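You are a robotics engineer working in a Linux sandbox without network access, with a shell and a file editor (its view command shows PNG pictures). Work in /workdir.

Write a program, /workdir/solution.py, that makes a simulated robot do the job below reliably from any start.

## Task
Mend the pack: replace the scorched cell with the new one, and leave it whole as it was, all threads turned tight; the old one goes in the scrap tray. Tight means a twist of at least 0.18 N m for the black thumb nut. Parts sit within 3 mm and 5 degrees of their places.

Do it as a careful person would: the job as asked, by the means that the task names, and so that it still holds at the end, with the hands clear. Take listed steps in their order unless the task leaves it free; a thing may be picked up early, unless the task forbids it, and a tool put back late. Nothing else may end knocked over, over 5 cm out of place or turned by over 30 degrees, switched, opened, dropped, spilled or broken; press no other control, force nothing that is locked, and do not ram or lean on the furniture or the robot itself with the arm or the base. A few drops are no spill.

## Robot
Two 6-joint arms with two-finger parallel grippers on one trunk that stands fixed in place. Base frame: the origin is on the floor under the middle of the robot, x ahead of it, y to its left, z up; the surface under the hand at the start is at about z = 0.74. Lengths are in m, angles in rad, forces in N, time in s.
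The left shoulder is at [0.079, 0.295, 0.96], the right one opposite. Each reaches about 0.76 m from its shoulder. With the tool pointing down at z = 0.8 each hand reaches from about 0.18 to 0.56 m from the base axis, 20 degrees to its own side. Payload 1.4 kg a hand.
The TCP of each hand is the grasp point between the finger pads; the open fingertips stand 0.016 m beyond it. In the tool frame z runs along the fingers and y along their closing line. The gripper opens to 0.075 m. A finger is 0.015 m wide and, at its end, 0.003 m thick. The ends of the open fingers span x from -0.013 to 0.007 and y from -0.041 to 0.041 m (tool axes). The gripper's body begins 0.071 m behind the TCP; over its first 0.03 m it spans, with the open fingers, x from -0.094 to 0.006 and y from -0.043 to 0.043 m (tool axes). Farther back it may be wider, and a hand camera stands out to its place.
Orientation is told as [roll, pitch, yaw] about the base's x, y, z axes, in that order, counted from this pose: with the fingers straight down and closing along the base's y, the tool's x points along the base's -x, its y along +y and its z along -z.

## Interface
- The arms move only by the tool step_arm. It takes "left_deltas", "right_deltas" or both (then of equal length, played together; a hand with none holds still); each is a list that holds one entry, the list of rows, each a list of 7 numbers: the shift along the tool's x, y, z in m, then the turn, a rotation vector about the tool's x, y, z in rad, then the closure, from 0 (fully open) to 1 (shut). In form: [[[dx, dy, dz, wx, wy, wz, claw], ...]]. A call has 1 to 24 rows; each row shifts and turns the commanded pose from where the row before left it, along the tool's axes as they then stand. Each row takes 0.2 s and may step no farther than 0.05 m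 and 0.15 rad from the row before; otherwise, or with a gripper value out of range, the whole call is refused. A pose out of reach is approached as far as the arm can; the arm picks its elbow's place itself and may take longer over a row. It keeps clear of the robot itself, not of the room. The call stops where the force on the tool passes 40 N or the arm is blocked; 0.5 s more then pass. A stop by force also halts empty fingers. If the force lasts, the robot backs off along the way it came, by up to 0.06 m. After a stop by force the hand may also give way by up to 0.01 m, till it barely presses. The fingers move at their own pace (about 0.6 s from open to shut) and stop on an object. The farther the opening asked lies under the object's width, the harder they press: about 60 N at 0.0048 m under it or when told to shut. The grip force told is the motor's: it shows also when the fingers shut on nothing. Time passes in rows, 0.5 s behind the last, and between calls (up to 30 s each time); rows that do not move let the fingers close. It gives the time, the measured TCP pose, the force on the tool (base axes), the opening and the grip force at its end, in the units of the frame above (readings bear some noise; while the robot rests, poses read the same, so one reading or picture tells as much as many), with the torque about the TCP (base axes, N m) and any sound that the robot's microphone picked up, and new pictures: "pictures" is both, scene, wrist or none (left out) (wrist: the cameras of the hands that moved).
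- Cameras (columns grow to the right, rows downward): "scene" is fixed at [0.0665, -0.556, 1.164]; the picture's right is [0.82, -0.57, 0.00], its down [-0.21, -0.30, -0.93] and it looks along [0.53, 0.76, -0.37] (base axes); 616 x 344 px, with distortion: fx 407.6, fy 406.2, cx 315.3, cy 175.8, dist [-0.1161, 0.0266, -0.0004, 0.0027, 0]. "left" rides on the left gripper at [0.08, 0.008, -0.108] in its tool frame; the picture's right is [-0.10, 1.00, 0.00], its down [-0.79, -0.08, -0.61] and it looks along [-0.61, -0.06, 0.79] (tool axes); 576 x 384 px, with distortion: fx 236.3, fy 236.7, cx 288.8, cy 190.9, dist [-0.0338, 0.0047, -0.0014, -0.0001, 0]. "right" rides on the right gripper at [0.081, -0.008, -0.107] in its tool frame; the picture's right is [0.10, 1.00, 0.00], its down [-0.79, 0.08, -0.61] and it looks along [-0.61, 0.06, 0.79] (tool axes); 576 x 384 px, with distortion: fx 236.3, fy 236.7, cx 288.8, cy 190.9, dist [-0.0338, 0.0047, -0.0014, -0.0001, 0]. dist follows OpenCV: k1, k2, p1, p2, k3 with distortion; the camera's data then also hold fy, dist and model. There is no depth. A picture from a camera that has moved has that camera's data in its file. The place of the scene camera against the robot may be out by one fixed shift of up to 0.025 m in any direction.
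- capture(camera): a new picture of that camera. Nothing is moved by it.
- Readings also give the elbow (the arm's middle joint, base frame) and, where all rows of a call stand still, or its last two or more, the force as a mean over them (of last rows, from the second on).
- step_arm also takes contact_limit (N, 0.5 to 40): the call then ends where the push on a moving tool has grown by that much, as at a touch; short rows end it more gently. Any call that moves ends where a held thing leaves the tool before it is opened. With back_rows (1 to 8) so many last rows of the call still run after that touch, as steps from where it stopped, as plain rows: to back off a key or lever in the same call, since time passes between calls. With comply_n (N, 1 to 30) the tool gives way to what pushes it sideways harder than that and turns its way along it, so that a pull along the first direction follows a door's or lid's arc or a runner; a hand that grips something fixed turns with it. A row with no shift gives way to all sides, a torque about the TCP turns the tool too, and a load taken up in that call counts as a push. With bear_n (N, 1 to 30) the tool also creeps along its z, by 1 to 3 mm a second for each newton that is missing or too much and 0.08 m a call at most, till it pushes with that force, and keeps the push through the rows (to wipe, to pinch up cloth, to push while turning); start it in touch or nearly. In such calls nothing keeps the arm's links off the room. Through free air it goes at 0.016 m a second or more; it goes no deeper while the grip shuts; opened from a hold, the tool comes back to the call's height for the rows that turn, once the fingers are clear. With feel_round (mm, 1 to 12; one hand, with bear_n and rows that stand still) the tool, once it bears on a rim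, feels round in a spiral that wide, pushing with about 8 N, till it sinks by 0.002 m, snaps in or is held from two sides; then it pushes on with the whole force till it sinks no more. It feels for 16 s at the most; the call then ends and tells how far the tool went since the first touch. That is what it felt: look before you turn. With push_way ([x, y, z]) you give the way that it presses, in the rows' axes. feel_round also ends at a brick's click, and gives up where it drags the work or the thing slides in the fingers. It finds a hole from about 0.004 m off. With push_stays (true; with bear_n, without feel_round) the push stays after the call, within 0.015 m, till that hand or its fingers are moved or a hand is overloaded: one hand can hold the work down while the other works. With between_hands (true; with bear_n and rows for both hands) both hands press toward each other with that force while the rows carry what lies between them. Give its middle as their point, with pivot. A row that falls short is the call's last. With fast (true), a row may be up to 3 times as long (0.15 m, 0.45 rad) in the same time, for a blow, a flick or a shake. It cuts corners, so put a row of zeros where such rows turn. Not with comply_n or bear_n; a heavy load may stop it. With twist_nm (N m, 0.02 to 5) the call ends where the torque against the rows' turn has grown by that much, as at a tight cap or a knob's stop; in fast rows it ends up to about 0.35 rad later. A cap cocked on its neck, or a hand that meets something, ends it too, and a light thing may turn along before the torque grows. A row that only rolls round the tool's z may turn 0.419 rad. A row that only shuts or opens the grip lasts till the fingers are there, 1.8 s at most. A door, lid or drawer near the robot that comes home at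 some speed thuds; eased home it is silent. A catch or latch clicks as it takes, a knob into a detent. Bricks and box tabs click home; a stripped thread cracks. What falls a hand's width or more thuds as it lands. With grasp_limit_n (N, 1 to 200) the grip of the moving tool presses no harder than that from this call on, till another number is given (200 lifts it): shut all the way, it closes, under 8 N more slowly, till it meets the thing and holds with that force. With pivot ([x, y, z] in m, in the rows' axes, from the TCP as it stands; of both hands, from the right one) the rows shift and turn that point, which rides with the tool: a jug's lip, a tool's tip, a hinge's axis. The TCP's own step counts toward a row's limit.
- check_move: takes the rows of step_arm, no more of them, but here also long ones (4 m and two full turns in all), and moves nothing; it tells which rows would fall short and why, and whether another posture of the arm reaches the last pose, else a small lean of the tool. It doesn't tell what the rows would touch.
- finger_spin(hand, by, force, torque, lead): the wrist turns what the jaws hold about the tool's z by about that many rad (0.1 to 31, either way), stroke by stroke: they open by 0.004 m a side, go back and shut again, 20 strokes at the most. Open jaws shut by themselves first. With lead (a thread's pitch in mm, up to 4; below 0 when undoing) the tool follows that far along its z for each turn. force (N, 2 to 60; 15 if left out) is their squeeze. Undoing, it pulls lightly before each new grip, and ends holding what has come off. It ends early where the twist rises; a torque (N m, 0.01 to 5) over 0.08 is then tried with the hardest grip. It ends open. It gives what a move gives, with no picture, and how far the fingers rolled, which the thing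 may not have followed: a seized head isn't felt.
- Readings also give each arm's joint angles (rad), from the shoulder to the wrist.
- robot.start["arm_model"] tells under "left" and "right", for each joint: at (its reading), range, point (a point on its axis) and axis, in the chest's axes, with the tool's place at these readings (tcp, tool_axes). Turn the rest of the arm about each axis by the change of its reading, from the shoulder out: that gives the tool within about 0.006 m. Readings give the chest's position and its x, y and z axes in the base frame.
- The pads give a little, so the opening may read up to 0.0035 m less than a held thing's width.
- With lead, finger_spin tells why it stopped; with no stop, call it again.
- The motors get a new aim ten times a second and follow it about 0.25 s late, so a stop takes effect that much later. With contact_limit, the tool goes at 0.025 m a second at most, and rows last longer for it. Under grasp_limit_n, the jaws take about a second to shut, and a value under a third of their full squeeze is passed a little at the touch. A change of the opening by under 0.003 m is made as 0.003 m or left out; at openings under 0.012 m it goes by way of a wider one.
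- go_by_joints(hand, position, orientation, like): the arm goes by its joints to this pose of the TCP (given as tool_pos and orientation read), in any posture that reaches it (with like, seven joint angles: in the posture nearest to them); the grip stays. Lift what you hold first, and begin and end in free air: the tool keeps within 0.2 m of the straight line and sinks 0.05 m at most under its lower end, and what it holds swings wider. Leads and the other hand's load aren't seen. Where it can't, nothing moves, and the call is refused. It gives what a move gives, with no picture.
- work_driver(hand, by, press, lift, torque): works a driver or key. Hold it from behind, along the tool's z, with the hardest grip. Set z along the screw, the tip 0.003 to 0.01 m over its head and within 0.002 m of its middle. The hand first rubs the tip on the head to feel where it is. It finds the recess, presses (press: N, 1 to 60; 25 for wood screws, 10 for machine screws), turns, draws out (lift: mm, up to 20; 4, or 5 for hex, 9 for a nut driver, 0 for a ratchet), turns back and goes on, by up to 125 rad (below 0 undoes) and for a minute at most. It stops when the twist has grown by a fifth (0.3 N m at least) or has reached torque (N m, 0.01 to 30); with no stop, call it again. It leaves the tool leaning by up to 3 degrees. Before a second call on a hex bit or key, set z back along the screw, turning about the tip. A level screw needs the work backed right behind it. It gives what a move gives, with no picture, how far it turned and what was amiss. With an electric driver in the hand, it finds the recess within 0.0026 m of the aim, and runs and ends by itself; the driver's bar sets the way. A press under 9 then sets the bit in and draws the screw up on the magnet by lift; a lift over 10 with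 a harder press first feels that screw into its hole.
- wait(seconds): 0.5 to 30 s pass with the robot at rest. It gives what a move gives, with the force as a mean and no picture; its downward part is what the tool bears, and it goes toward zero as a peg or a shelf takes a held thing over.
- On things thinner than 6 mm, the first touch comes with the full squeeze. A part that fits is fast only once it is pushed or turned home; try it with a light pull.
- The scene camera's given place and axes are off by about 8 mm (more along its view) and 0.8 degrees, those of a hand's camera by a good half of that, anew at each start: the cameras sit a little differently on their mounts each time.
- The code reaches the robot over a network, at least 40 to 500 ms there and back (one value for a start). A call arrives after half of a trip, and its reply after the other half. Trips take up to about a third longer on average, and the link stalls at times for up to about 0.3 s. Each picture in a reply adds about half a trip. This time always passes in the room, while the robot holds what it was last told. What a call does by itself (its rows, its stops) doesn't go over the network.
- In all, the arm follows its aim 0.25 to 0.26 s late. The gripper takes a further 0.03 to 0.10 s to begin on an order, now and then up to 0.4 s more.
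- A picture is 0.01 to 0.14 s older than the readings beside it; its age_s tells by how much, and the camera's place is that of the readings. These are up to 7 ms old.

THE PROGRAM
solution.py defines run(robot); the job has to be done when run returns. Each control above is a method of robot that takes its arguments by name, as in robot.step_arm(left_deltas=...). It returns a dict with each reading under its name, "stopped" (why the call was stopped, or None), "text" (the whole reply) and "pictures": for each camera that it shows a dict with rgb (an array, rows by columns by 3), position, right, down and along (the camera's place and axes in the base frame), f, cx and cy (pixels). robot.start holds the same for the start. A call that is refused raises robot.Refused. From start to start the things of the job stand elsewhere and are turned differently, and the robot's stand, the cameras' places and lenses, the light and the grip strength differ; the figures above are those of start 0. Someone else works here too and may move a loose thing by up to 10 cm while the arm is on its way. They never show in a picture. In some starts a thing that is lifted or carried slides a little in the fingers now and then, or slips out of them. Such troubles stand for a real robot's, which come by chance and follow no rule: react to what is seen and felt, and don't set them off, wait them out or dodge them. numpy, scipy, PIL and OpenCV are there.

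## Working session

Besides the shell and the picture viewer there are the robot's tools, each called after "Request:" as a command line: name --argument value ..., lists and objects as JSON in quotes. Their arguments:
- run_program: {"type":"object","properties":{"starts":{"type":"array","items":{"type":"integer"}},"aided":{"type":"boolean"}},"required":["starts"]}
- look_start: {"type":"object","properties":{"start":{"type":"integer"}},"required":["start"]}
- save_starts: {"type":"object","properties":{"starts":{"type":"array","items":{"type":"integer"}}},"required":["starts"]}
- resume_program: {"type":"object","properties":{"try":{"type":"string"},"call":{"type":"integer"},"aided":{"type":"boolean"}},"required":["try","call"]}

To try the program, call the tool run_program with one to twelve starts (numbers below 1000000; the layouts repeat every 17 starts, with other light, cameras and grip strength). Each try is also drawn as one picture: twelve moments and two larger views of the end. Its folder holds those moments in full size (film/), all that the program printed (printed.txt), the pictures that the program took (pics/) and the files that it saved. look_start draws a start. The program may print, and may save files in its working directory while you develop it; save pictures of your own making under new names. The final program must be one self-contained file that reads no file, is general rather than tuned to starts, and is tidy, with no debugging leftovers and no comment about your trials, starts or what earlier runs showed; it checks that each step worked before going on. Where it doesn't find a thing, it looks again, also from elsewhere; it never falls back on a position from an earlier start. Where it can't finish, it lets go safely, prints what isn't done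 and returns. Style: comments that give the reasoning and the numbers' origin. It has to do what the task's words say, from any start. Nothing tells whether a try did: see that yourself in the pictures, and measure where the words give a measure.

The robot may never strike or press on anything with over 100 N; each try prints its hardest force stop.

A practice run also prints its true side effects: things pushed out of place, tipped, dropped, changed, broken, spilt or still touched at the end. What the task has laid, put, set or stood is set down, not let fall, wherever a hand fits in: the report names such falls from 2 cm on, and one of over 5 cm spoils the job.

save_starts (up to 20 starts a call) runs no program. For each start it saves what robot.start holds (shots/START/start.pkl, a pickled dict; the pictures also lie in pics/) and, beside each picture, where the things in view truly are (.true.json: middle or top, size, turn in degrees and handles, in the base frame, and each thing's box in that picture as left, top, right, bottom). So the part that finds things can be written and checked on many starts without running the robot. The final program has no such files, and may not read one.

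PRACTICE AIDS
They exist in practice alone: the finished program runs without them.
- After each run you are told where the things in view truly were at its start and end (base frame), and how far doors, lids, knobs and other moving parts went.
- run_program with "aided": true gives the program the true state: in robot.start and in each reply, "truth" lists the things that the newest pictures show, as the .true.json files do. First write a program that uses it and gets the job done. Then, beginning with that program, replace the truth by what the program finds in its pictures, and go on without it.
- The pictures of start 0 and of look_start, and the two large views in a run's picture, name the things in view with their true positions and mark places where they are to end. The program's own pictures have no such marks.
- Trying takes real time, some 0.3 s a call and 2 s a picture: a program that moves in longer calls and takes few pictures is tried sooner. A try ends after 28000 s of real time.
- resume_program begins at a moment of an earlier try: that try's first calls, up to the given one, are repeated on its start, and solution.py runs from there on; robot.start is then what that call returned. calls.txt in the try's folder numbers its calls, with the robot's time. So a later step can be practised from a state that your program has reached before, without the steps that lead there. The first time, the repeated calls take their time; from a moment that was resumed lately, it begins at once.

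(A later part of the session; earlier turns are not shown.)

```bash
cd /workdir && ls && wc -l src/*.py && cat src/a_head.py src/b_model.py
```

```text
ba.py
cams.pkl
dev.py
fake.py
final.py
fk
kin0.py
l0.pkl
l1.pkl
leaflets.pkl
lst.py
m.py
mk.sh
mont.py
o0
o1
o2
only_survey.py
packs.pkl
pics
runs
shots
snap.py
solution.py
src
src_old
start0
t1.py
t10.py
t11.py
t12.py
t13.py
t14.py
t15.py
t16.py
t17.py
t18.py
t19.py
t2.py
t20.py
t21.py
t3.py
t4.py
t5.py
t6.py
t7.py
t8.py
t9.py
trace.py
v
vlib.py
xjob.py
xlib.py
   94 src/a_head.py
  185 src/b_model.py
  344 src/c_edges.py
  213 src/d_arm.py
  321 src/e_bench.py
  245 src/f_hands.py
  255 src/g_job.py
 1657 total
"""Mends the five-cell pack: nuts, cover and contact strip off, the scorched cell into the scrap tray,
the new cell in, and everything back on with the nuts turned tight.

The motors' readings are off by several degrees, while the parts have a millimetre of play. So every move is
steered by the hand cameras: models of the parts are laid on the edges in their pictures, which tells where
the things are, how a part sits in the fingers, and how each arm's readings err.
"""
from collections import namedtuple

import cv2
import numpy as np
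from numpy.linalg import inv, norm
from scipy.linalg import block_diag
from scipy.ndimage import gaussian_filter1d, maximum_filter
from scipy.spatial import ConvexHull
from scipy.spatial.transform import Rotation

MM = 1e-3
DEG = np.pi / 180
TURN = 2 * np.pi


class Mishap(Exception):
    """Something went otherwise than planned, and the step has to be taken up anew."""


class Unfinished(Exception):
    """A step that could not be made to work."""


# ---------------------------------------------------------------- poses
# A pose is a 4 x 4 matrix. These functions also take whole arrays of them.

X, Y, Z = np.eye(3)


def pose(position=(0, 0, 0), rotvec=(0, 0, 0)):
    position, rotvec = np.broadcast_arrays(np.asarray(position, float), np.asarray(rotvec, float))
    out = np.zeros(position.shape[:-1] + (4, 4))
    out[..., :3, :3] = Rotation.from_rotvec(rotvec.reshape(-1, 3).copy()).as_matrix().reshape(position.shape + (3,))
    out[..., :3, 3], out[..., 3, 3] = position, 1
    return out


def up(height):
    return pose(np.multiply.outer(height, Z))


def turn(angle, axis=Z, centre=(0, 0, 0)):
    return pose(centre) @ pose(rotvec=np.multiply.outer(angle, axis)) @ pose(np.negative(centre))


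def apply(frame, points):
    points = np.asarray(points, float)
    return points @ np.swapaxes(frame[..., :3, :3], -1, -2) + (frame[..., None, :3, 3] if points.ndim > 1 else frame[..., :3, 3])


def log(frame):
    """Shift and rotation vector of a pose: the inverse of exp()."""
    shift = frame[..., :3, 3]
    rotvec = Rotation.from_matrix(frame[..., :3, :3].reshape(-1, 3, 3)).as_rotvec()
    return np.concatenate([shift, rotvec.reshape(shift.shape)], axis=-1)


def exp(twist):
    return pose(twist[..., :3], twist[..., 3:])


def adjoint(frame):
    """Carries a small motion told in a frame's own axes to the axes around it."""
    out = np.zeros(frame.shape[:-2] + (6, 6))
    out[..., :3, :3] = out[..., 3:, 3:] = frame[..., :3, :3]
    out[..., :3, 3:] = np.cross(frame[..., :3, 3:], frame[..., :3, :3], axis=-2)
    return out


def unit(vector):
    return np.asarray(vector, float) / np.maximum(norm(vector, axis=-1, keepdims=True), 1e-12)


def spread(shift, angle):
    """Covariance of a pose from its standard deviations in mm and degrees (one number, or one for each axis)."""
    return np.diag(np.r_[np.ones(3) * shift * MM, np.ones(3) * angle * DEG] ** 2)


DOWN = np.diag([-1.0, 1.0, -1.0, 1.0])  # the tool with its fingers straight down and its camera toward -x
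GRIP = np.array([1, 0, 10]) * MM  # parts are taken near the fingertips, which end 8 mm below this point of the tool


def tool_pose(point, yaw, tilt):
    """The tool with its grip at `point` and its jaws level, the wrist leaning toward the camera by `tilt`."""
    return pose(point) @ turn(yaw) @ turn(np.negative(tilt), Y) @ DOWN @ pose(-GRIP)


# ---------------------------------------------------------------- shapes
# Sizes are in mm, measured in pictures of the parts; colours are as they look beside the bench's mat.
# The bench frame has its origin on the mat under the pack's middle, y along the pack to the robot's left,
# x away from the pack's labelled front, and z up.

BLUE, BLACK, STEEL, GREY, WHITE = (75, 112, 148), (45, 47, 47), (150, 148, 146), (195, 195, 192), (215, 210, 200)
YELLOW, GREEN, RED, BROWN = (215, 190, 30), (42, 118, 78), (135, 32, 33), (50, 28, 12)
BRASS, COPPER, ORANGE = (130, 100, 45), (142, 82, 46), (200, 95, 32)
UNKNOWN = (-1, -1, -1)
STUDS, SOCKETS = (87, -87), (-60, -30, 0, 30, 60)  # along y
CELL_SEAT, STRIP_SEAT, COVER_SEAT, NUT_SEAT = 12 * MM, 77 * MM, 71 * MM, 96 * MM  # heights of their undersides
OPEN = 75 * MM


class Solid:
    """A convex solid, from its corners in mm. Only a traced one is looked for; the others just hide things."""

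    def __init__(self, corners, colour, traced=True):
        hull = ConvexHull(np.array(corners, float))
        planes, face = np.unique(hull.equations.round(6), axis=0, return_inverse=True)
        pairs = [(a, k, b) for a, row in enumerate(hull.neighbors) for k, b in enumerate(row) if face[a] < face[b]]
        self.corners = hull.points[hull.vertices] * MM
        self.planes = planes * [1, 1, 1, MM]
        self.edges = np.array([hull.points[np.delete(hull.simplices[a], k)] for a, k, _ in pairs]) * MM
        self.sides = np.array([(face[a], face[b]) for a, _, b in pairs])
        self.triangles, self.normals = hull.points[hull.simplices] * MM, hull.equations[:, :3]
        self.colour, self.traced = colour, traced

    def moved(self, frame):
        return Solid(apply(frame, self.corners) / MM, self.colour, self.traced)

    def entry(self, starts, ways):
        """How far along each ray it is met: 0 from inside, and infinity where the ray misses."""
        height, slope = starts @ self.planes[:, :3].T + self.planes[:, 3], ways @ self.planes[:, :3].T
        reach = -height / np.where(slope == 0, 1e-12, slope)
        enter = np.where(slope < 0, reach, 0).max(-1, initial=0)
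        return np.where(enter < np.where(slope >= 0, reach, np.inf).min(-1), enter, np.inf)

    def surface(self, spacing):
        """Rows of point, normal and colour, all over the solid."""
        rows = []
        for corners, normal in zip(self.triangles, self.normals):
            count = int(norm(corners - np.roll(corners, 1, axis=0), axis=1).max() / spacing) + 1
            a, b = np.tril_indices(count + 1)
            points = np.c_[count - a, b, a - b] @ corners / count
            rows.append(np.c_[points, np.tile(np.r_[normal, self.colour], (len(points), 1))])
        return np.vstack(rows)


def box(xs, ys, zs, colour, traced=True):
    return Solid([(x, y, z) for x in xs for y in ys for z in zs], colour, traced)


def circle(radius, count=32):
    return radius * np.array([(np.cos(a), np.sin(a)) for a in np.arange(count) * TURN / count])


def prism(outline, zs, colour, traced=True):
    return Solid([(x, y, z) for x, y in outline for z in zs], colour, traced)


def rod(radius, zs, colour, y=0, traced=True):
    return prism(circle(radius) + (0, y), zs, colour, traced)


def walls(outer, inner, zs, colour):
    """A ring of walls between two outlines."""
    return [prism([outer[k - 1], outer[k], inner[k - 1], inner[k]], zs, colour) for k in range(len(outer))]


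def octagon(x, y, corner):
    half = [(x, y - corner), (x - corner, y), (corner - x, y), (-x, y - corner)]
    return half + [(-a, -b) for a, b in half]


def thin_out(points, spacing):
    """Indices of the first of these points in each cube of this size."""
    return np.unique(np.floor(points / spacing), axis=0, return_index=True)[1]


def cloud(solids, spacing):
    """The solids' corners, and points on their faces about this far apart."""
    faces = np.vstack([solid.surface(spacing)[:, :3] for solid in solids])
    return np.vstack([solid.corners for solid in solids] + [faces[thin_out(faces, spacing)]])


class Shape:
    """A rigid body made of solids.

    rests: the angles from upright, in degrees, at which it stays put. A round one is the same all round its z.
    """

    def __init__(self, solids, rests=(0,), is_round=False):
        self.solids, self.is_round, self.leans = solids, is_round, np.array(rests) * DEG
        self.points = cloud(solids, 2.5 * MM)
        corners = np.vstack([solid.corners for solid in solids])
        corners = corners[ConvexHull(corners).vertices]
        self.corners = corners[thin_out(corners, 7 * MM)]
        low, high = self.points.min(0), self.points.max(0)
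        self.middle, self.size = (low + high) / 2, (high - low).max()
        self.rests = [self.laid(turn(lean, X) @ pose(-self.middle), 0) for lean in self.leans]
        # Marks are points of the surface that look out into the open. By their colours the body is known in a picture.
        marks = np.vstack([solid.surface(self.size / 50) for solid in solids])
        marks = marks[np.random.default_rng(0).permutation(len(marks))]
        for solid in solids:
            starts, ways = marks[:, :3] + 0.05 * MM * marks[:, 3:6], marks[:, 3:6]
            marks = marks[solid.entry(starts, ways) == np.inf]
        self.marks = marks[np.sort(thin_out(marks[:, :3], self.size / 40))]
        self.colours = np.unique(self.marks[:, 6:], axis=0)
        self.spins = turn(np.arange(0, 360 if is_round else 1, 15) * DEG)
        self.flips = turn(np.array([0, np.pi] if is_round else [0]), X, self.middle)  # its outline hardly tells these apart

    def laid(self, place, floor):
        """The nearest pose in which it is at rest on a floor of this height."""
        lean = np.arccos(np.clip(place[2, 2], -1, 1))
        rest = self.leans[np.abs(self.leans - lean).argmin()]
        place = turn(rest - lean, unit(np.cross(Z, place[:3, 2])), apply(place, self.middle)) @ place
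        return up(floor - apply(place, self.points)[:, 2].min()) @ place


class Part(Shape):
    """A shape that is handled, by jaws that close along its x.

    grip: the height at which they take it; width: how wide it is there; force: their squeeze in N.
    entry: how far over its seat it first meets the pack; draw: how far it has to be raised to be clear of it.
    """

    def __init__(self, solids, grip, width, force, entry, draw, is_round=False):
        super().__init__(solids, (0, 90, 180) if is_round else (0,), is_round)
        self.grip, self.width, self.force, self.entry, self.draw = grip * MM, width * MM, force, entry * MM, draw * MM
        self.opening = min(self.width + 20 * MM, OPEN)
        self.sparse = cloud(solids, 12 * MM)
        self.keys = np.outer([0] if is_round else STUDS, Y) * MM  # the points that have to meet socket or studs
        # A short part fits between the fingers any way up. Over a long one, camera or palm would touch it.
        yaws, tilts = ([90], np.arange(-180, 180, 5)) if is_round else ([-90, 90], np.arange(10, 41, 5))
        self.grasps = np.vstack([tool_pose(self.grip * Z, yaw * DEG, tilts * DEG) for yaw in yaws])


def finger(side, colour, margin=0.0):
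    """One finger in the tool frame with the jaws shut, from its sections: z, far edge, outer and inner face."""
    sections = ((16, -5.3, 2.8, -0.2), (-11, -29, 7.6, 0.5), (-30, -51, 15.5, 3), (-49, -84, 23.2, 1), (-62, -92, 23.2, 1))
    return [Solid([(x, side * y, z + margin) for z, far, outer, inner in pair
                   for x, y in ((7 + margin, inner - margin), (7 + margin, outer + margin),
                                (far, inner - margin), (far, inner + 2 + margin))], colour)
            for pair in zip(sections, sections[1:])]


def cell(sleeve, band, ring):
    """A cell, plus end up. Its sleeve is in two pieces so that the rim of its socket is traced too."""
    solids = [rod(13, (0, 29.2), sleeve), rod(13, (29.2, 63.3), sleeve), band,
              rod(11, (63.3, 64), ring), rod(5.4, (64, 65), STEEL)]
    return Part(solids, grip=50, width=26, force=30, entry=29.2, draw=68, is_round=True)


FINGERS = {side: finger(side, (52, 52, 52)) for side in (-1, 1)}
FINGER_MASKS = {side: finger(side, UNKNOWN, 0.8) for side in (-1, 1)}
PALM = [box((-94, 12), (-62, 62), (-100, -61), UNKNOWN)]
CAMERA_AND_WRIST = [box((66, 94), (-22, 22), (-122, -94), UNKNOWN), box((0, 66), (-12, 12), (-128, -105), UNKNOWN),
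                    box((-90, 3), (-45, 45), (-200, -100), UNKNOWN)]
FINGER_POINTS = {side: cloud(FINGERS[side], 9 * MM) for side in (-1, 1)}
BODY_POINTS = cloud(PALM + CAMERA_AND_WRIST, 18 * MM)

MAT = [box((-2000, 2000), (-2000, 2000), (-10, 0), BLUE, False)]
FIXTURE = Shape([box((-47, 47), (-127.2, 127.2), (0, 7.6), STEEL), box((-45.2, -34), (-35, 35), (7.6, 8.3), YELLOW)]
                + [box((a * x0, a * x1), (b * y0, b * 106), (7.6, 19), BLACK)
                   for x0, x1, y0 in ((22.5, 30, 85), (9, 22.5, 98.5)) for a in (-1, 1) for b in (-1, 1)])
BASE = Shape([box((-22, 22), (-98, 98), (7.6, 41.2), BLACK), box((-22.1, -22), (20, 70), (29.2, 38.8), GREY),
              box((-22.1, -22), (-63.3, -27), (29.8, 38.4), (150, 50, 55), False)]
             + [rod(6, (41.2, 77), BLACK, y) for y in STUDS] + [rod(3, (77, 104), (105, 105, 100), y) for y in STUDS])
GOOD_CELL = cell(GREEN, rod(13.1, (55.8, 58.6), (160, 180, 170), traced=False), (172, 52, 46))
SCORCHED_CELL = cell(BROWN, rod(13.1, (43, 56), (28, 22, 20), traced=False), (42, 38, 35))
STRIP = Part([box((-10.9, 10.9), (-95.2, 95.2), (0, 1.4), COPPER),
              Solid([(a * x, b * y, z) for a in (-1, 1) for b in (-1, 1)
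                     for x, y, z in ((8.2, 15.8, 1.4), (8.2, 15.8, 12.3), (6.3, 13.8, 14.3))], ORANGE)],
             grip=12, width=17, force=20, entry=27.5, draw=32)
COVER = Part([box((-23.9, 23.9), (-102, 102), (0, 25), GREY),
              prism(((-12.3, -45.2), (-12.3, -19.2), (12.6, -32.2)), (25, 25.1), BLACK, False),
              prism(((-10, -42), (-10, -22.4), (8.8, -32.2)), (25, 25.2), YELLOW)],
             grip=13, width=48, force=25, entry=27.5, draw=37)
NUT = Part([rod(8, (0, 5.2), BRASS, traced=False), rod(14.1, (5.2, 15.9), BLACK)],
           grip=13.5, width=28, force=40, entry=2.5, draw=10, is_round=True)
TRAY = Shape([prism(octagon(55, 75, 5), (0, 4), RED), box((-55.1, -55), (-46, 46), (8, 28), STEEL, False)]
             + walls(octagon(55, 75, 5), octagon(52, 72, 4), (4, 35), RED))
HOLDER = Shape([box((-34, 34), (-34, 34), (0, 6), (72, 80, 82))] + walls(circle(17, 12), circle(14, 12), (6, 24), BLACK))
LEAFLET = Shape([Solid([(x + back, y, z) for x, z in ((0, 0), (152, 264)) for y in (-213, 213) for back in (0, 3)], WHITE)])
```

```bash
cd /workdir && cat src/c_edges.py
```

```text
# ---------------------------------------------------------------- laying shapes on a picture's edges

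def is_mat(rgb):
    """By hue alone, so that shadow and sheen on the mat pass."""
    return (rgb[..., 2] > 1.25 * rgb[..., 0]) & (rgb[..., 2] > 1.08 * rgb[..., 1])


def tone(rgb):
    """Colour as brightness and two hues, scaled so that shading and grain make about one unit."""
    r, g, b = np.moveaxis(np.log(np.maximum(rgb, 0) + 25.0), -1, 0)
    return np.stack([(r + g + b) / 3 / 0.25, (r - g) / 0.17, ((r + g) / 2 - b) / 0.17], axis=-1)


def alike(one, other):
    """How alike two tones are, from 0 to 1."""
    return np.exp(-((one - other) ** 2).sum(-1) / 8)


class Picture:
    """A picture with its lens. Spots on it are told in the pixels of an ideal lens, from its middle."""

    def __init__(self, data):
        self.data = data
        self.f = data["f"]
        axes = np.array([data["right"], data["down"], data["along"]]).T
        self.read = pose(data["position"], Rotation.from_matrix(axes).as_rotvec())
        rgb = data["rgb"].astype(np.float32)
        # The bench's mat serves as the grey card: it takes out the camera's gain and colour cast.
        mat = is_mat(rgb) & (rgb[..., 2] > 50)
        gain = np.array(BLUE) / np.median(rgb[mat], axis=0) if mat.sum() > 500 else np.ones(3)
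        self.rgb = rgb * gain.astype(np.float32)

    def project(self, points):
        return self.f * points[..., :2] / np.maximum(points[..., 2:], 1e-3)

    def rays(self, spots):
        return np.concatenate([spots / self.f, np.ones(spots.shape[:-1] + (1,))], axis=-1)

    def pixels(self, spots):
        k1, k2, p1, p2, k3 = self.data.get("dist", np.zeros(5))
        x, y = spots[..., 0] / self.f, spots[..., 1] / self.f
        r2 = np.minimum(x * x + y * y, 2.5)  # the lens's polynomial folds back outside the picture
        radial = 1 + r2 * (k1 + r2 * (k2 + r2 * k3))
        u = self.f * (x * radial + 2 * p1 * x * y + p2 * (r2 + 2 * x * x)) + self.data["cx"]
        v = self.data.get("fy", self.f) * (y * radial + p1 * (r2 + 2 * y * y) + 2 * p2 * x * y)
        return np.stack([u, v + self.data["cy"]], axis=-1).astype(np.float32)

    def shows(self, spots, margin=3):
        at = self.pixels(spots)
        return ((at > margin) & (at < np.array(self.rgb.shape[1::-1]) - 1 - margin)).all(axis=-1)

    def colours(self, spots):
        """Colours at a two-dimensional array of spots."""
        return cv2.remap(self.rgb, self.pixels(spots), None, cv2.INTER_LINEAR, borderMode=cv2.BORDER_REPLICATE)


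# A body's pose is told in the bench frame, or in the camera's if it rides with the hand. Its number is None
# where it only hides things, 0 for a landmark, and counts from 1 for the bodies whose own pose is sought.
Body = namedtuple("Body", "solids pose rides number")


def in_camera(bodies, view):
    """Each solid with its pose in the camera's frame and its body's number; view: the bench in that frame."""
    return [(solid, body.pose if body.rides else view @ body.pose, body.number) for body in bodies for solid in body.solids]


def first_hits(scene, rays):
    """For rays from the camera: the first solid that each meets (-1: none), its colour, and the depth there."""
    depth, which = np.full(len(rays), np.inf), np.full(len(rays), -1)
    for index, (solid, frame, _) in enumerate(scene):
        corners = apply(frame, solid.corners)
        if corners[:, 2].max() < 0:
            continue
        near = np.arange(len(rays))
        if corners[:, 2].min() > 1e-3:
            flat = corners[:, :2] / corners[:, 2:]
            (left, top), (right, bottom) = flat.min(0), flat.max(0)
            near = np.flatnonzero((rays[:, 0] >= left) & (rays[:, 0] <= right) & (rays[:, 1] >= top) & (rays[:, 1] <= bottom))
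        enter = solid.entry(inv(frame)[:3, 3], rays[near] @ frame[:3, :3])
        hit = (enter > 0) & (enter < depth[near])
        depth[near[hit]], which[near[hit]] = enter[hit], index
    return which, np.array([solid.colour for solid, _, _ in scene] + [UNKNOWN], float)[which], depth


class Outline:
    """Points on the visible outlines of the numbered bodies, each with the colours due on its two sides."""

    GAMMA = 1.9  # undoing the pictures' gamma keeps a blurred edge from creeping toward its dark side

    def __init__(self, picture, scene, spacing, only=None):
        found = [np.zeros((0, 7))]
        for index, (solid, frame, number) in enumerate(scene):
            if number is None or not solid.traced or only not in (None, number):
                continue
            facing = solid.planes @ inv(frame)[:, 3] > 0
            ends = apply(frame, solid.edges[facing[solid.sides[:, 0]] != facing[solid.sides[:, 1]]])
            ends = ends[(ends[:, :, 2] > 0.015).all(1)]
            flat = picture.project(ends)
            way = flat[:, 1] - flat[:, 0]
            outward = np.cross(ends[:, 0], ends[:, 1]) @ apply(frame, solid.corners.mean(0))
            normal = unit(way[:, ::-1] * [1, -1]) * np.sign(outward)[:, None]
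            run = np.r_[0, np.cumsum(np.clip(norm(way, axis=1), 1e-9, 1000))]
            steps = np.arange(spacing / 2, run[-1], spacing)
            edge = np.searchsorted(run, steps) - 1
            share = ((steps - run[edge]) / np.diff(run)[edge])[:, None]
            points = ends[edge, 0] * (1 - share) + ends[edge, 1] * share
            found.append(np.c_[points, normal[edge], np.tile([index, number], (len(edge), 1))])
        found = np.vstack(found)
        found = found[picture.shows(picture.project(found[:, :3]))]
        spots, normals = picture.project(found[:, :3]), found[:, 3:5]
        # A point counts where two clearly different colours meet, each wider than the pictures' blur.
        probes = spots[:, None] + np.array([-1.6, -0.2, 0.2, 1.6])[:, None] * normals[:, None]
        which, colour, _ = first_hits(scene, picture.rays(probes.reshape(-1, 2)))
        which, colour = which.reshape(-1, 4), colour.reshape(-1, 4, 3)
        inside, outside = tone(colour[:, 1]), tone(colour[:, 2])
        keep = ((which[:, 1] == found[:, 5]) & (colour >= 0).all((1, 2))
                & (colour[:, 0] == colour[:, 1]).all(1) & (colour[:, 2] == colour[:, 3]).all(1)
                & (norm(inside - outside, axis=1) > 1.6))
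        self.picture = picture
        self.points, self.spots, self.normals = found[keep, :3], spots[keep], normals[keep]
        self.numbers, self.inside, self.outside = found[keep, 6].astype(int), inside[keep], outside[keep]
        self.step = colour[keep, 2] - colour[keep, 1]
        # A body as bright as the mat is told from it by hue alone, or its shadow would pass for its edge.
        contrast = self.outside - self.inside
        self.by_hue = (colour[keep, 2] == BLUE).all(1) & (np.abs(contrast[:, 0]) < 0.45 * norm(contrast[:, 1:], axis=1))

    def slopes(self):
        """Pixels that each point moves outward for a small motion told in the camera's frame."""
        depth = self.points[:, 2:]
        push = np.c_[self.normals, -(self.normals * self.points[:, :2] / depth).sum(1)] * self.picture.f / depth
        return np.c_[push, np.cross(self.points, push)]

    def search(self, reach):
        """Places across the outline, half a pixel apart; how much each looks like the edge that is due
        (0 to 1); and how steeply the colour changes there."""
        wide = np.arange(-reach - 2, reach + 2.25, 0.5)
        spots = self.spots[:, None] + wide[:, None] * self.normals[:, None]
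        along = (self.normals[:, ::-1] * [1, -1])[:, None]
        rgb = sum(self.picture.colours(spots + side * along) for side in (-1, 0, 1)) / 3
        seen = tone(rgb)
        before, after = seen[:, :-8], seen[:, 8:]
        due = ((self.outside - self.inside) * np.where(self.by_hue[:, None], [0, 1, 1], 1))[:, None]
        rise = np.clip(((after - before) * due).sum(2) / (due * due).sum(2), 0, 1)
        # What lies behind a body is less sure than its own colour.
        score = rise * alike(before, self.inside[:, None]) * (0.4 + 0.6 * alike(after, self.outside[:, None]))
        level = ((np.maximum(rgb, 0) / 128) ** self.GAMMA * unit(self.step)[:, None]).sum(2)
        level = np.where(self.by_hue[:, None], (seen * due).sum(2), level)
        gradient = gaussian_filter1d(level, 1.2, axis=1, order=1)[:, 4:-4]
        return wide[4:-4], score * self.picture.shows(spots[:, 4:-4], 1), gradient

    def matches(self, reach):
        """Each point's offset to its edge, from the steepest place near the best score, and that score."""
        offsets, score, gradient = self.search(reach)
        rows = np.arange(len(score))
        best = (score * np.exp(-0.5 * (offsets / reach) ** 2)).argmax(1)
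        near = np.abs(np.arange(len(offsets)) - best[:, None]) <= 3
        peak = np.clip(np.where(near, gradient, -np.inf).argmax(1), 1, len(offsets) - 2)
        a, b, c = (gradient[rows, peak + k] for k in (-1, 0, 1))
        sharp = (b >= a) & (b >= c) & (b > 0)
        shift = 0.25 * (a - c) / np.minimum(a - 2 * b + c, -1e-9)
        return offsets[peak] + shift * sharp, score[rows, best] * sharp

    def sweep(self, slopes, doubt):
        """The correction, among ever closer draws from its covariance, that lays the most points on edges."""
        dice = np.random.default_rng(0)
        root = np.linalg.cholesky(doubt)
        moves = slopes @ root
        reach = float(np.clip(np.ceil(3 * np.percentile(norm(moves, axis=1), 80)), 4, 60))
        sharp = self.search(reach)[1]
        rows, mean, shape = np.arange(len(moves)), np.zeros(6), np.eye(6)
        for blur in np.geomspace(max(reach / 8, 1), 0.7, 7 if reach > 8 else 3):
            score = gaussian_filter1d(maximum_filter(sharp, (1, int(2 * blur) | 1)), 2 * blur, axis=1)
            score = np.pad(score, ((0, 0), (1, 1)))
            draws = mean + dice.standard_normal((1500, 6)) @ shape.T
            at = np.clip(np.rint((draws @ moves.T + reach) * 2).astype(int) + 1, 0, score.shape[1] - 1)
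            merit = score[rows, at].mean(1) - 0.002 * (draws ** 2).sum(1)
            best = draws[np.argsort(merit)[-60:]]
            mean, shape = best.mean(0), np.linalg.cholesky(1.5 * np.cov(best.T) + 1e-6 * np.eye(6))
        return root @ mean


class Fit:
    """Lays bodies on one picture, by moving the view and the sought bodies within their doubts.

    doubts: the covariance of the view (in the camera's axes), then that of each sought body (in its own).
    By the bodies' numbers, `due` counts the outline points in view and `found` those that lie on an edge.
    """

    def __init__(self, picture, view, bodies, doubts):
        self.picture, self.view, self.bodies = picture, view, bodies
        prior = block_diag(*doubts) + 1e-12 * np.eye(6 * len(doubts))
        self.shift, self.doubt = np.zeros(len(prior)), prior
        self.due, self.found = np.zeros(len(doubts)), np.zeros(len(doubts))
        for number in range(len(doubts)):
            # The camera first, then body by body: draws are dense enough in six unknowns at a time.
            outline, slopes = self.trace(4.0, number or None)
            if len(slopes) >= 8:
                own, step = slice(6 * number, 6 * number + 6), np.zeros(len(prior))
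                step[own] = outline.sweep(slopes[:, own], prior[own, own])
                self.advance(step)
        stiffness = inv(prior)
        for reach in (4, 3, 2, 2):
            outline, slopes = self.trace(2.5)
            if len(slopes) < 8:
                return
            offsets, score = outline.matches(reach)
            step = np.zeros(len(prior))
            for _ in range(5):
                # Neighbouring points err together, so each counts as good to a pixel only.
                weight = np.clip(3 * score - 0.3, 0, 1) / (1 + ((offsets - slopes @ step) / (0.35 * reach)) ** 2) ** 2
                self.doubt = inv((slopes.T * weight) @ slopes + stiffness)
                step = self.doubt @ ((slopes.T * weight) @ offsets - stiffness @ self.shift)
            self.advance(step)
        on_edge = (score > 0.2) & (np.abs(offsets - slopes @ step) < 1)
        self.due = np.bincount(outline.numbers, minlength=len(doubts))
        self.found = np.bincount(outline.numbers, on_edge, len(doubts))

    def trace(self, spacing, only=None):
        """The outline as it stands, and the pixels that its points move with each unknown."""
        outline = Outline(self.picture, in_camera(self.bodies, self.view), spacing, only)
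        moves = outline.slopes()
        slopes = np.zeros((len(moves), len(self.shift)))
        for body in self.bodies:
            own = outline.numbers == body.number
            slopes[own, :6] = 0 if body.rides else moves[own]
            if body.number:
                frame = body.pose if body.rides else self.view @ body.pose
                slopes[own, 6 * body.number:6 * body.number + 6] = moves[own] @ adjoint(frame)
        return outline, slopes

    def advance(self, step):
        self.shift = self.shift + step
        moves = exp(step.reshape(-1, 6))
        self.view = moves[0] @ self.view
        self.bodies = [body._replace(pose=body.pose @ moves[body.number]) if body.number else body for body in self.bodies]

    def pose(self, number):
        return next(body.pose for body in self.bodies if body.number == number)

    def quality(self, number):
        """The share of a body's outline that was found; a glimpse of under 20 points counts for less."""
        return self.found[number] / max(self.due[number], 20)


# ---------------------------------------------------------------- searching a picture by colour

class Sight:
    """A picture beside what the known bodies should make of it, on a grid of 3 pixels."""

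    STEP, MIDDLE = 3, np.array([105, 70])

    def __init__(self, picture, view, bodies):
        self.picture, self.view, self.matched = picture, view, {}
        spots = np.stack(np.meshgrid(*(self.STEP * np.arange(-half, half + 1.0) for half in self.MIDDLE)), axis=-1)
        rgb = sum(picture.colours(spots + shift) for shift in circle(1, 4)) / 4
        self.tones, self.mat = tone(rgb), is_mat(rgb)
        self.hand, scene = [body for body in bodies if body.rides], in_camera(bodies, view)
        which, due, depth = (a.reshape(spots.shape[:2] + a.shape[1:]) for a in first_hits(scene, picture.rays(spots).reshape(-1, 3)))
        self.depth = np.where(picture.shows(spots) & (due[..., 0] >= 0), depth, 0)
        self.owner = np.array([index for index, body in enumerate(bodies) for _ in body.solids] + [-1])[which]
        # A colour is strange if it isn't the mat's and no known body within two grid steps accounts for it.
        due = np.where(due[..., :1] >= 0, tone(due), tone(np.array(BLACK)))
        due[(due == tone(np.array(BLUE, float))).all(-1)] = 0
        known = [alike(self.tones, np.roll(due, (a, b), axis=(0, 1))) for a in (-2, 0, 2) for b in (-2, 0, 2)]
        self.strange = np.clip(1.2 - 2 * np.max(known, axis=0), 0, 1) * ~self.mat

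    def cells(self, spots):
        at = np.clip(np.rint(spots / self.STEP), -self.MIDDLE, self.MIDDLE).astype(int) + self.MIDDLE
        return at[..., 1], at[..., 0]

    def find(self, points):
        """The grid cells of points in the bench frame, and whether no known body hides them."""
        points = apply(self.view, points)
        at = self.cells(self.picture.project(points))
        return at, (points[..., 2] < self.depth[at] + 6 * MM) & (self.depth[at] > 0)

    def facing(self, places, marks):
        """The marks of a body at these poses, in the bench frame, and how squarely each faces the camera."""
        eye = inv(self.view @ places)[..., None, :3, 3]
        return apply(places, marks[:, :3]), (unit(eye - marks[:, :3]) * marks[:, 3:6]).sum(-1)

    def maps(self, shape):
        """How well each grid cell matches each of a shape's colours, with some allowance for shading."""
        if shape not in self.matched:
            match = np.minimum(1.5 * alike(self.tones[:, :, None], tone(shape.colours)), 1)
            self.matched[shape] = match * ((0.3 + 0.7 * self.strange) * ~self.mat)[..., None]
        return self.matched[shape]

    def likeness(self, shape, rest, places):
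        """From 0 to 1 for a shape moved from `rest` by each of `places`: all its colours show there,
        no mat shows just inside its rim, and none of its colours just outside."""
        marks = shape.marks[shape.marks[:, 3:6] @ rest[2, :3] > -0.5][:140]
        patches = (marks[:, None, 6:] == shape.colours).all(-1)
        points, facing = self.facing(places @ rest, marks)
        at, seen = self.find(points)
        facing = np.maximum(facing, 0) + 1e-9
        sizes = (facing * seen + 1e-9) @ patches
        matches = (self.maps(shape)[(*at, patches.argmax(1))] * facing * seen) @ patches / np.maximum(sizes, 1e-9)
        # In a geometric mean one colour can't make up for another: a white wall isn't half a pack.
        inside = np.exp((sizes * np.log(matches + 0.05)).sum(-1) / sizes.sum(-1))
        in_view = np.minimum(sizes.sum(-1) / facing.sum(-1) / 0.7, 1)
        corners = self.picture.project(apply(self.view @ places @ rest, shape.corners))
        outward = circle(1, 12)
        rim = np.take_along_axis(corners, (corners @ outward.T).argmax(1)[..., None], axis=1)
        rim = np.hstack([rim + share * (np.roll(rim, -1, axis=1) - rim) for share in (0.25, 0.75)])
        outward = np.vstack([unit(outward + np.roll(outward, -1, axis=0))] * 2)
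        inner, outer = self.cells(rim - 2 * outward), self.cells(rim + 4 * outward)
        seen = self.depth[outer] > 0
        spill = ((self.maps(shape).max(-1)[outer] * seen).sum(-1) + 1) / (seen.sum(-1) + 1)
        return inside * in_view * (1 - spill) * (1 - 0.7 * self.mat[inner].mean(-1))

    def scan(self, shape, spots, yaws, rise=0):
        """The likeliest few poses of a shape that rests near one of these spots, give or take `rise` in height."""
        at, seen = self.find(spots + apply(shape.rests[0], shape.middle))
        spots = spots[seen & (maximum_filter(self.maps(shape).max(-1), 3)[at] > 0.4)]
        dice, eye, found = np.random.default_rng(0), inv(self.view)[:3, 3], []
        for rest in shape.rests if len(spots) else []:
            upright = shape.is_round and abs(rest[2, 2]) > 0.5
            places = (pose(spots)[:, None] @ turn(yaws[:1] if upright else yaws)).reshape(-1, 4, 4)
            scores = np.concatenate([self.likeness(shape, rest, some) for some in np.array_split(places, len(places) // 3000 + 1)])
            for _ in range(max(6 // len(shape.rests), 3)):
                best = places[scores.argmax()]
                near = norm(places[:, :3, 3] - best[:3, 3], axis=1) < max(shape.size / 4, 15 * MM)
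                scores[near & (places[:, :3, 0] @ best[:3, 0] > np.cos(40 * DEG))] = 0
                for size in (1, 0.6, 0.35, 0.2):
                    steps = size * dice.standard_normal((300, 6)) * (np.arange(300) > 0)[:, None]
                    sight_line = (best[:3, 3] - eye) / (best[2, 3] - eye[2])
                    slide = exp(steps * [2 * MM + shape.size / 30, 2 * MM + shape.size / 30, 0, 0, 0, 6 * DEG])
                    tries = pose(rise * steps[:, 2:3] * sight_line) @ best @ slide
                    merits = self.likeness(shape, rest, tries)
                    best = tries[merits.argmax()]
                found.append((merits.max(), best @ rest))
        return [place for merit, place in sorted(found, key=lambda pair: -pair[0])[:5] if merit > 0.15]

    def agreement(self, shape, place):
        """How well a body's colours show at this pose, each colour counting the same however small its patch."""
        points, facing = self.facing(place, shape.marks)
        seen = self.find(points)[1] & (facing > 0.3)
        spots = self.picture.project(apply(self.view, points))
        match = alike(tone(self.picture.colours(spots[None])[0]), tone(shape.marks[:, 6:]))
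        patches = [seen & (shape.marks[:, 6:] == colour).all(1) for colour in shape.colours]
        return np.mean([match[patch].mean() for patch in patches if patch.sum() >= 5] or [0])
```

```bash
cd /workdir && cat src/d_arm.py
```

```text
# ---------------------------------------------------------------- the arms

JOINTS = [0, 1, 3, 4, 5, 6]  # the third of the seven readings is a dummy
ELBOW = 2
# What lies between the motors' readings and the tool's true pose, with its standard deviations: each joint's
# zero, its sag per N m, a shift of the tool, a shift of the bench frame, and each joint's play.
ZERO, SAG, TOOL, FRAME, PLAY = (slice(k, k + 6) for k in range(0, 30, 6))
ERROR_SIZE = np.r_[np.array([1, 2, 2.5, 3.5, 2.5, 4]) * DEG, np.array([0, 0.15, 0.3, 0.7, 0.6, 0]) * DEG,
                   [1.5 * MM] * 3, [0.4 * DEG] * 3, np.array([50, 50, 5]) * MM, np.array([0.7, 0.7, 8]) * DEG,
                   np.array([0.12, 0.06, 0.06, 0.1, 0.15, 0.15]) * DEG]
WINDUP = np.r_[[6 * MM] * 3, [4 * DEG] * 3]  # the most that corrections may add up to: about 8 N on a blocked hand


class Arm:
    """One arm. Its goals are true poses in the bench frame; a Kalman filter, fed by the hand camera's
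    pictures of the pack, learns how they differ from what the motors read."""

    def __init__(self, robot, name):
        self.robot, self.name, self.side = robot, name, 1 if name == "left" else -1
        model = robot.start["arm_model"][name]
        chest = np.array(robot.start["chest position"])
        self.rest, (self.low, self.high) = np.array(model["at"])[JOINTS], np.array(model["range"])[JOINTS].T
        self.low[ELBOW] = 0.4  # it is straight at 0.24, and nearly stretched the arm follows its aim badly
        self.points, self.axes = np.array(model["point"])[JOINTS] + chest, unit(np.array(model["axis"])[JOINTS])
        self.rest_pose = pose(model["tcp"] + chest, Rotation.from_matrix(np.transpose(model["tool_axes"])).as_rotvec())
        self.bench = pose((0.55, 0, 0.74))  # the bench frame in the base frame; until the pack is found, the middle of the reach
        self.error, self.doubt = np.zeros(30), np.diag(ERROR_SIZE ** 2)
        self.joints, self.held = self.rest, None
        self.take(robot.start)
        self.aim, self.wound = self.read, np.zeros(6)  # the commanded pose, and the corrections made to it
        self.claw = 1 - min(self.width / OPEN, 1)
        self.mount = inv(self.read) @ Picture(robot.start["pictures"][name]).read
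        # Swung out to its own side, the arm leaves the whole bench to the other.
        self.home = self.solve(inv(self.bench) @ tool_pose((0.2, self.side * 0.46, 1.0), self.side * 45 * DEG, 0))[0]

    def chain(self, joints):
        """The tool's pose in the base frame, with a point on each joint's axis and that axis."""
        steps = pose(self.points) @ pose(rotvec=self.axes * (joints - self.rest)[..., None]) @ pose(-self.points)
        frame, points, axes = np.eye(4), [], []
        for k in range(6):
            frame = frame @ steps[..., k, :, :]
            points.append(apply(frame, self.points[k]))
            axes.append(frame[..., :3, :3] @ self.axes[k])
        return frame @ self.rest_pose, np.stack(points, axis=-2), np.stack(axes, axis=-2)

    @staticmethod
    def jacobian(tool, points, axes):
        """How the tool moves, in its own axes, with each joint."""
        return adjoint(inv(tool)) @ np.swapaxes(np.concatenate([np.cross(points, axes), axes], axis=-1), -1, -2)

    def true_pose(self, joints):
        """The tool's pose in the bench frame at these readings, its Jacobian, and the load on each joint."""
        _, points, axes = self.chain(joints)
        # Rough masses of upper arm, forearm, wrist and hand, with the last joint that carries each:
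        # only the shape of the load matters, as the filter learns its size.
        masses = ((1, [1, 2], 1), (1, [2, 3], 2), (0.6, [4], 3), (0.8, [5], 5))
        load = sum(mass * (np.arange(6) <= last)
                   * (np.cross(points[..., at, :].mean(-2, keepdims=True) - points, -9.8 * Z) * axes).sum(-1)
                   for mass, at, last in masses)
        error = self.error
        tool, points, axes = self.chain(joints + error[ZERO] + error[SAG] * load + error[PLAY])
        tool = tool @ exp(error[TOOL])
        return exp(error[FRAME]) @ inv(self.bench) @ tool, self.jacobian(tool, points, axes), load

    def solve(self, goals, start=(0.3, 0.6, 1.4, 0.9, 1.57, 0), spare=0.0):
        """The readings that bring the tool nearest to each goal, and the room (rad) left to the joints' stops.

        The room is -1 where the goal is out of reach. Begun from the middle of its range, the wrist's roll
        finds the right way round.
        """
        shape, goals = goals.shape[:-2], goals.reshape(-1, 4, 4)
        joints = np.array(np.broadcast_to(start, (len(goals), 6)), float)
        low, high = self.low + spare, self.high - spare
        scale = np.array([1, 1, 1, 0.2, 0.2, 0.2])  # a radian counts like the hand's length
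        misses, busy = np.zeros(len(goals)), np.arange(len(goals))
        for _ in range(30):
            if not len(busy):
                break
            now = joints[busy]
            tool, slopes, _ = self.true_pose(now)
            miss, slopes = scale * log(inv(tool) @ goals[busy]), scale[:, None] * slopes
            pull = np.einsum("nij,ni->nj", slopes, miss)
            free = ~((now <= low) & (pull < 0) | (now >= high) & (pull > 0))
            slopes = slopes * free[:, None]
            damping = (2e-5 + 0.15 * norm(miss, axis=1))[:, None, None] * np.eye(6)  # keeps it from swinging about a far goal
            step = np.linalg.solve(np.swapaxes(slopes, 1, 2) @ slopes + damping, (pull * free)[..., None])[..., 0]
            size = np.abs(step).max(1)
            joints[busy] = np.clip(now + step / np.maximum(size / 0.5, 1)[:, None], low, high)
            misses[busy], busy = norm(miss, axis=1), busy[size > 3e-4]
        room = np.minimum(joints - self.low, self.high - joints)
        room[:, ELBOW] /= 2  # the elbow moves twice as far as the others for a change of reach
        return joints.reshape(shape + (6,)), np.where(misses < 0.5 * MM, room.min(1), -1).reshape(shape)

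    def take(self, reply):
        """Takes in a reply's readings."""
        self.reply = reply
        rotvec = Rotation.from_euler("xyz", reply[self.name + "_orientation"]).as_rotvec()
        self.read = pose(reply[self.name + "_tool_pos"], rotvec) @ DOWN
        self.width = reply[self.name + "_grip_width"]
        # The joints are told coarsely, the pose finely: one Newton step makes them agree.
        joints = np.array(reply[self.name + "_joint angles"])[JOINTS]
        tool, points, axes = self.chain(joints)
        slopes = self.jacobian(tool, points, axes)
        joints = joints + np.linalg.solve(slopes.T @ slopes + 1e-6 * np.eye(6), slopes.T @ log(inv(tool) @ self.read))
        # A joint's play is forgotten as it moves.
        kept = np.ones(30)
        kept[PLAY] = np.exp(-np.abs(joints - self.joints) / 0.03 - 0.05)
        self.error = self.error * kept
        self.doubt = self.doubt * np.outer(kept, kept) + np.diag(ERROR_SIZE ** 2 * (1 - kept ** 2))
        self.joints = joints

    @property
    def tool(self):
        return self.true_pose(self.joints)[0]

    def view(self):
        """The bench frame as the camera is expected to see it, its covariance, and how it moves with each error."""
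        tool, per_joint, load = self.true_pose(self.joints)
        slopes = np.hstack([per_joint, per_joint * load, np.eye(6), adjoint(inv(tool)), per_joint])
        slopes = -adjoint(inv(self.mount)) @ slopes
        return inv(tool @ self.mount), slopes @ self.doubt @ slopes.T + spread(0.15, 0.03), slopes

    def learn(self, shift, after):
        """Kalman update from a picture that moved the view by `shift` and narrowed its covariance to `after`."""
        _, before, slopes = self.view()
        gain = self.doubt @ slopes.T @ inv(before)
        self.error = self.error + gain @ shift
        self.doubt = self.doubt - gain @ (before - after) @ gain.T

    def hand(self, fingers=FINGER_MASKS):
        """The hand's own parts as bodies that ride with the camera."""
        frame = inv(self.mount)
        return [Body(fingers[side], frame @ pose(side * self.width / 2 * Y), True, None) for side in (-1, 1)] + [Body(PALM, frame, True, None)]

    def find_fingers(self):
        """Learns how the camera sits on its mount, from the open fingers' outline against the mat."""
        bodies = [Body(body.solids, self.mount @ body.pose, False, 0) for body in self.hand(FINGERS)]
        fit = Fit(self.picture(), inv(self.mount), bodies + [Body(MAT, turn(np.pi, X, Z / 2), True, None)], [spread((3, 3, 6), 0.3)])
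        if fit.quality(0) > 0.6:
            self.mount = inv(fit.view)
        return fit.quality(0) > 0.6

    def rows_by_joints(self, path, pace=0.035):
        """Rows along a path of readings, at this pace in m a row and just under the 0.15 rad allowed."""
        aims = np.vstack([self.aim[None], self.chain(path)[0]])
        steps = log(inv(aims[:-1]) @ aims[1:])
        cost = np.r_[0, np.cumsum(np.maximum(norm(steps[:, :3], axis=1) / pace, norm(steps[:, 3:], axis=1) / 0.146) + 1e-9)]
        count = int(np.ceil(cost[-1]))
        at = np.interp(np.linspace(0, cost[-1], count + 1), cost, np.arange(len(aims)))
        leg = np.minimum(at.astype(int), len(steps) - 1)
        aims = aims[leg] @ exp(steps[leg] * (at - leg)[:, None])
        self.aim = aims[-1]
        return [row + [self.claw] for row in log(inv(aims[:-1]) @ aims[1:]).tolist()]

    def rows(self, goals, pace=0.015):
        """Rows through true poses in the bench frame."""
        path, room = self.solve(goals.reshape(-1, 4, 4))
        if room.min() < 0:
            raise Mishap(f"a pose is out of the {self.name} arm's reach")
        return self.rows_by_joints(path, pace)

    def pause(self, count=1, opening=None):
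        """Rows that stand still, with the jaws set to this opening from now on."""
        if opening is not None:
            self.claw = float(np.clip(1 - opening / OPEN, 0, 1))
        return [[0.0] * 6 + [self.claw] for _ in range(count)]

    def play(self, rows, **options):
        """Plays rows. Returns whether they were stopped by a twist that was asked for; any other stop is a mishap."""
        stopped = None
        while rows and not stopped:
            self.take(self.robot.step_arm(**{self.name + "_deltas": [rows[:24]]}, **options))
            rows, stopped = rows[24:], self.reply["stopped"]
        if stopped:
            self.aim = self.read
        if self.held and self.width < self.held.shape.width / 2:
            part, self.held = self.held, None
            part.pose, part.holder, part.missing = self.tool @ part.pose, None, True
            raise Mishap(f"the {part.name} slipped out of the fingers")
        if stopped and "twist_nm" not in options:
            raise Mishap(f"the {self.name} arm was stopped: {stopped}")
        return bool(stopped)

    def move(self, goal, pace=0.015):
        self.play(self.rows(goal, pace))

    def correct(self, goal, share):
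        """Has the next rows make up for a share of what the tool falls short of its goal by.

        Friction leaves it up to 3 mm short, and the robot's own commanded pose drifts from `aim`.
        """
        step = np.clip(self.wound + share * log(inv(self.tool) @ goal), -WINDUP, WINDUP) - self.wound
        self.wound, self.aim = self.wound + step, self.aim @ exp(-step)

    def sideways(self, goal, point):
        """The goal, raised or lowered so that this point of the tool is at its present height."""
        return up(apply(self.tool, point)[2] - apply(goal, point)[2]) @ goal

    def settle(self, goal, points, within, level=False):
        """Brings these points of the tool close to their goals; with `level`, only sideways."""
        for _ in range(4):
            wanted = self.sideways(goal, np.mean(points, axis=0)) if level else goal
            if norm(apply(wanted, points) - apply(self.tool, points), axis=1).max() < within:
                return
            self.correct(wanted, 0.7)
            self.move(goal)

    def picture(self):
        """A picture with its readings, after a row at rest: a picture is up to 0.14 s older than they are."""
        self.play(self.pause(), pictures="wrist")
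        return Picture(self.reply["pictures"][self.name])
```

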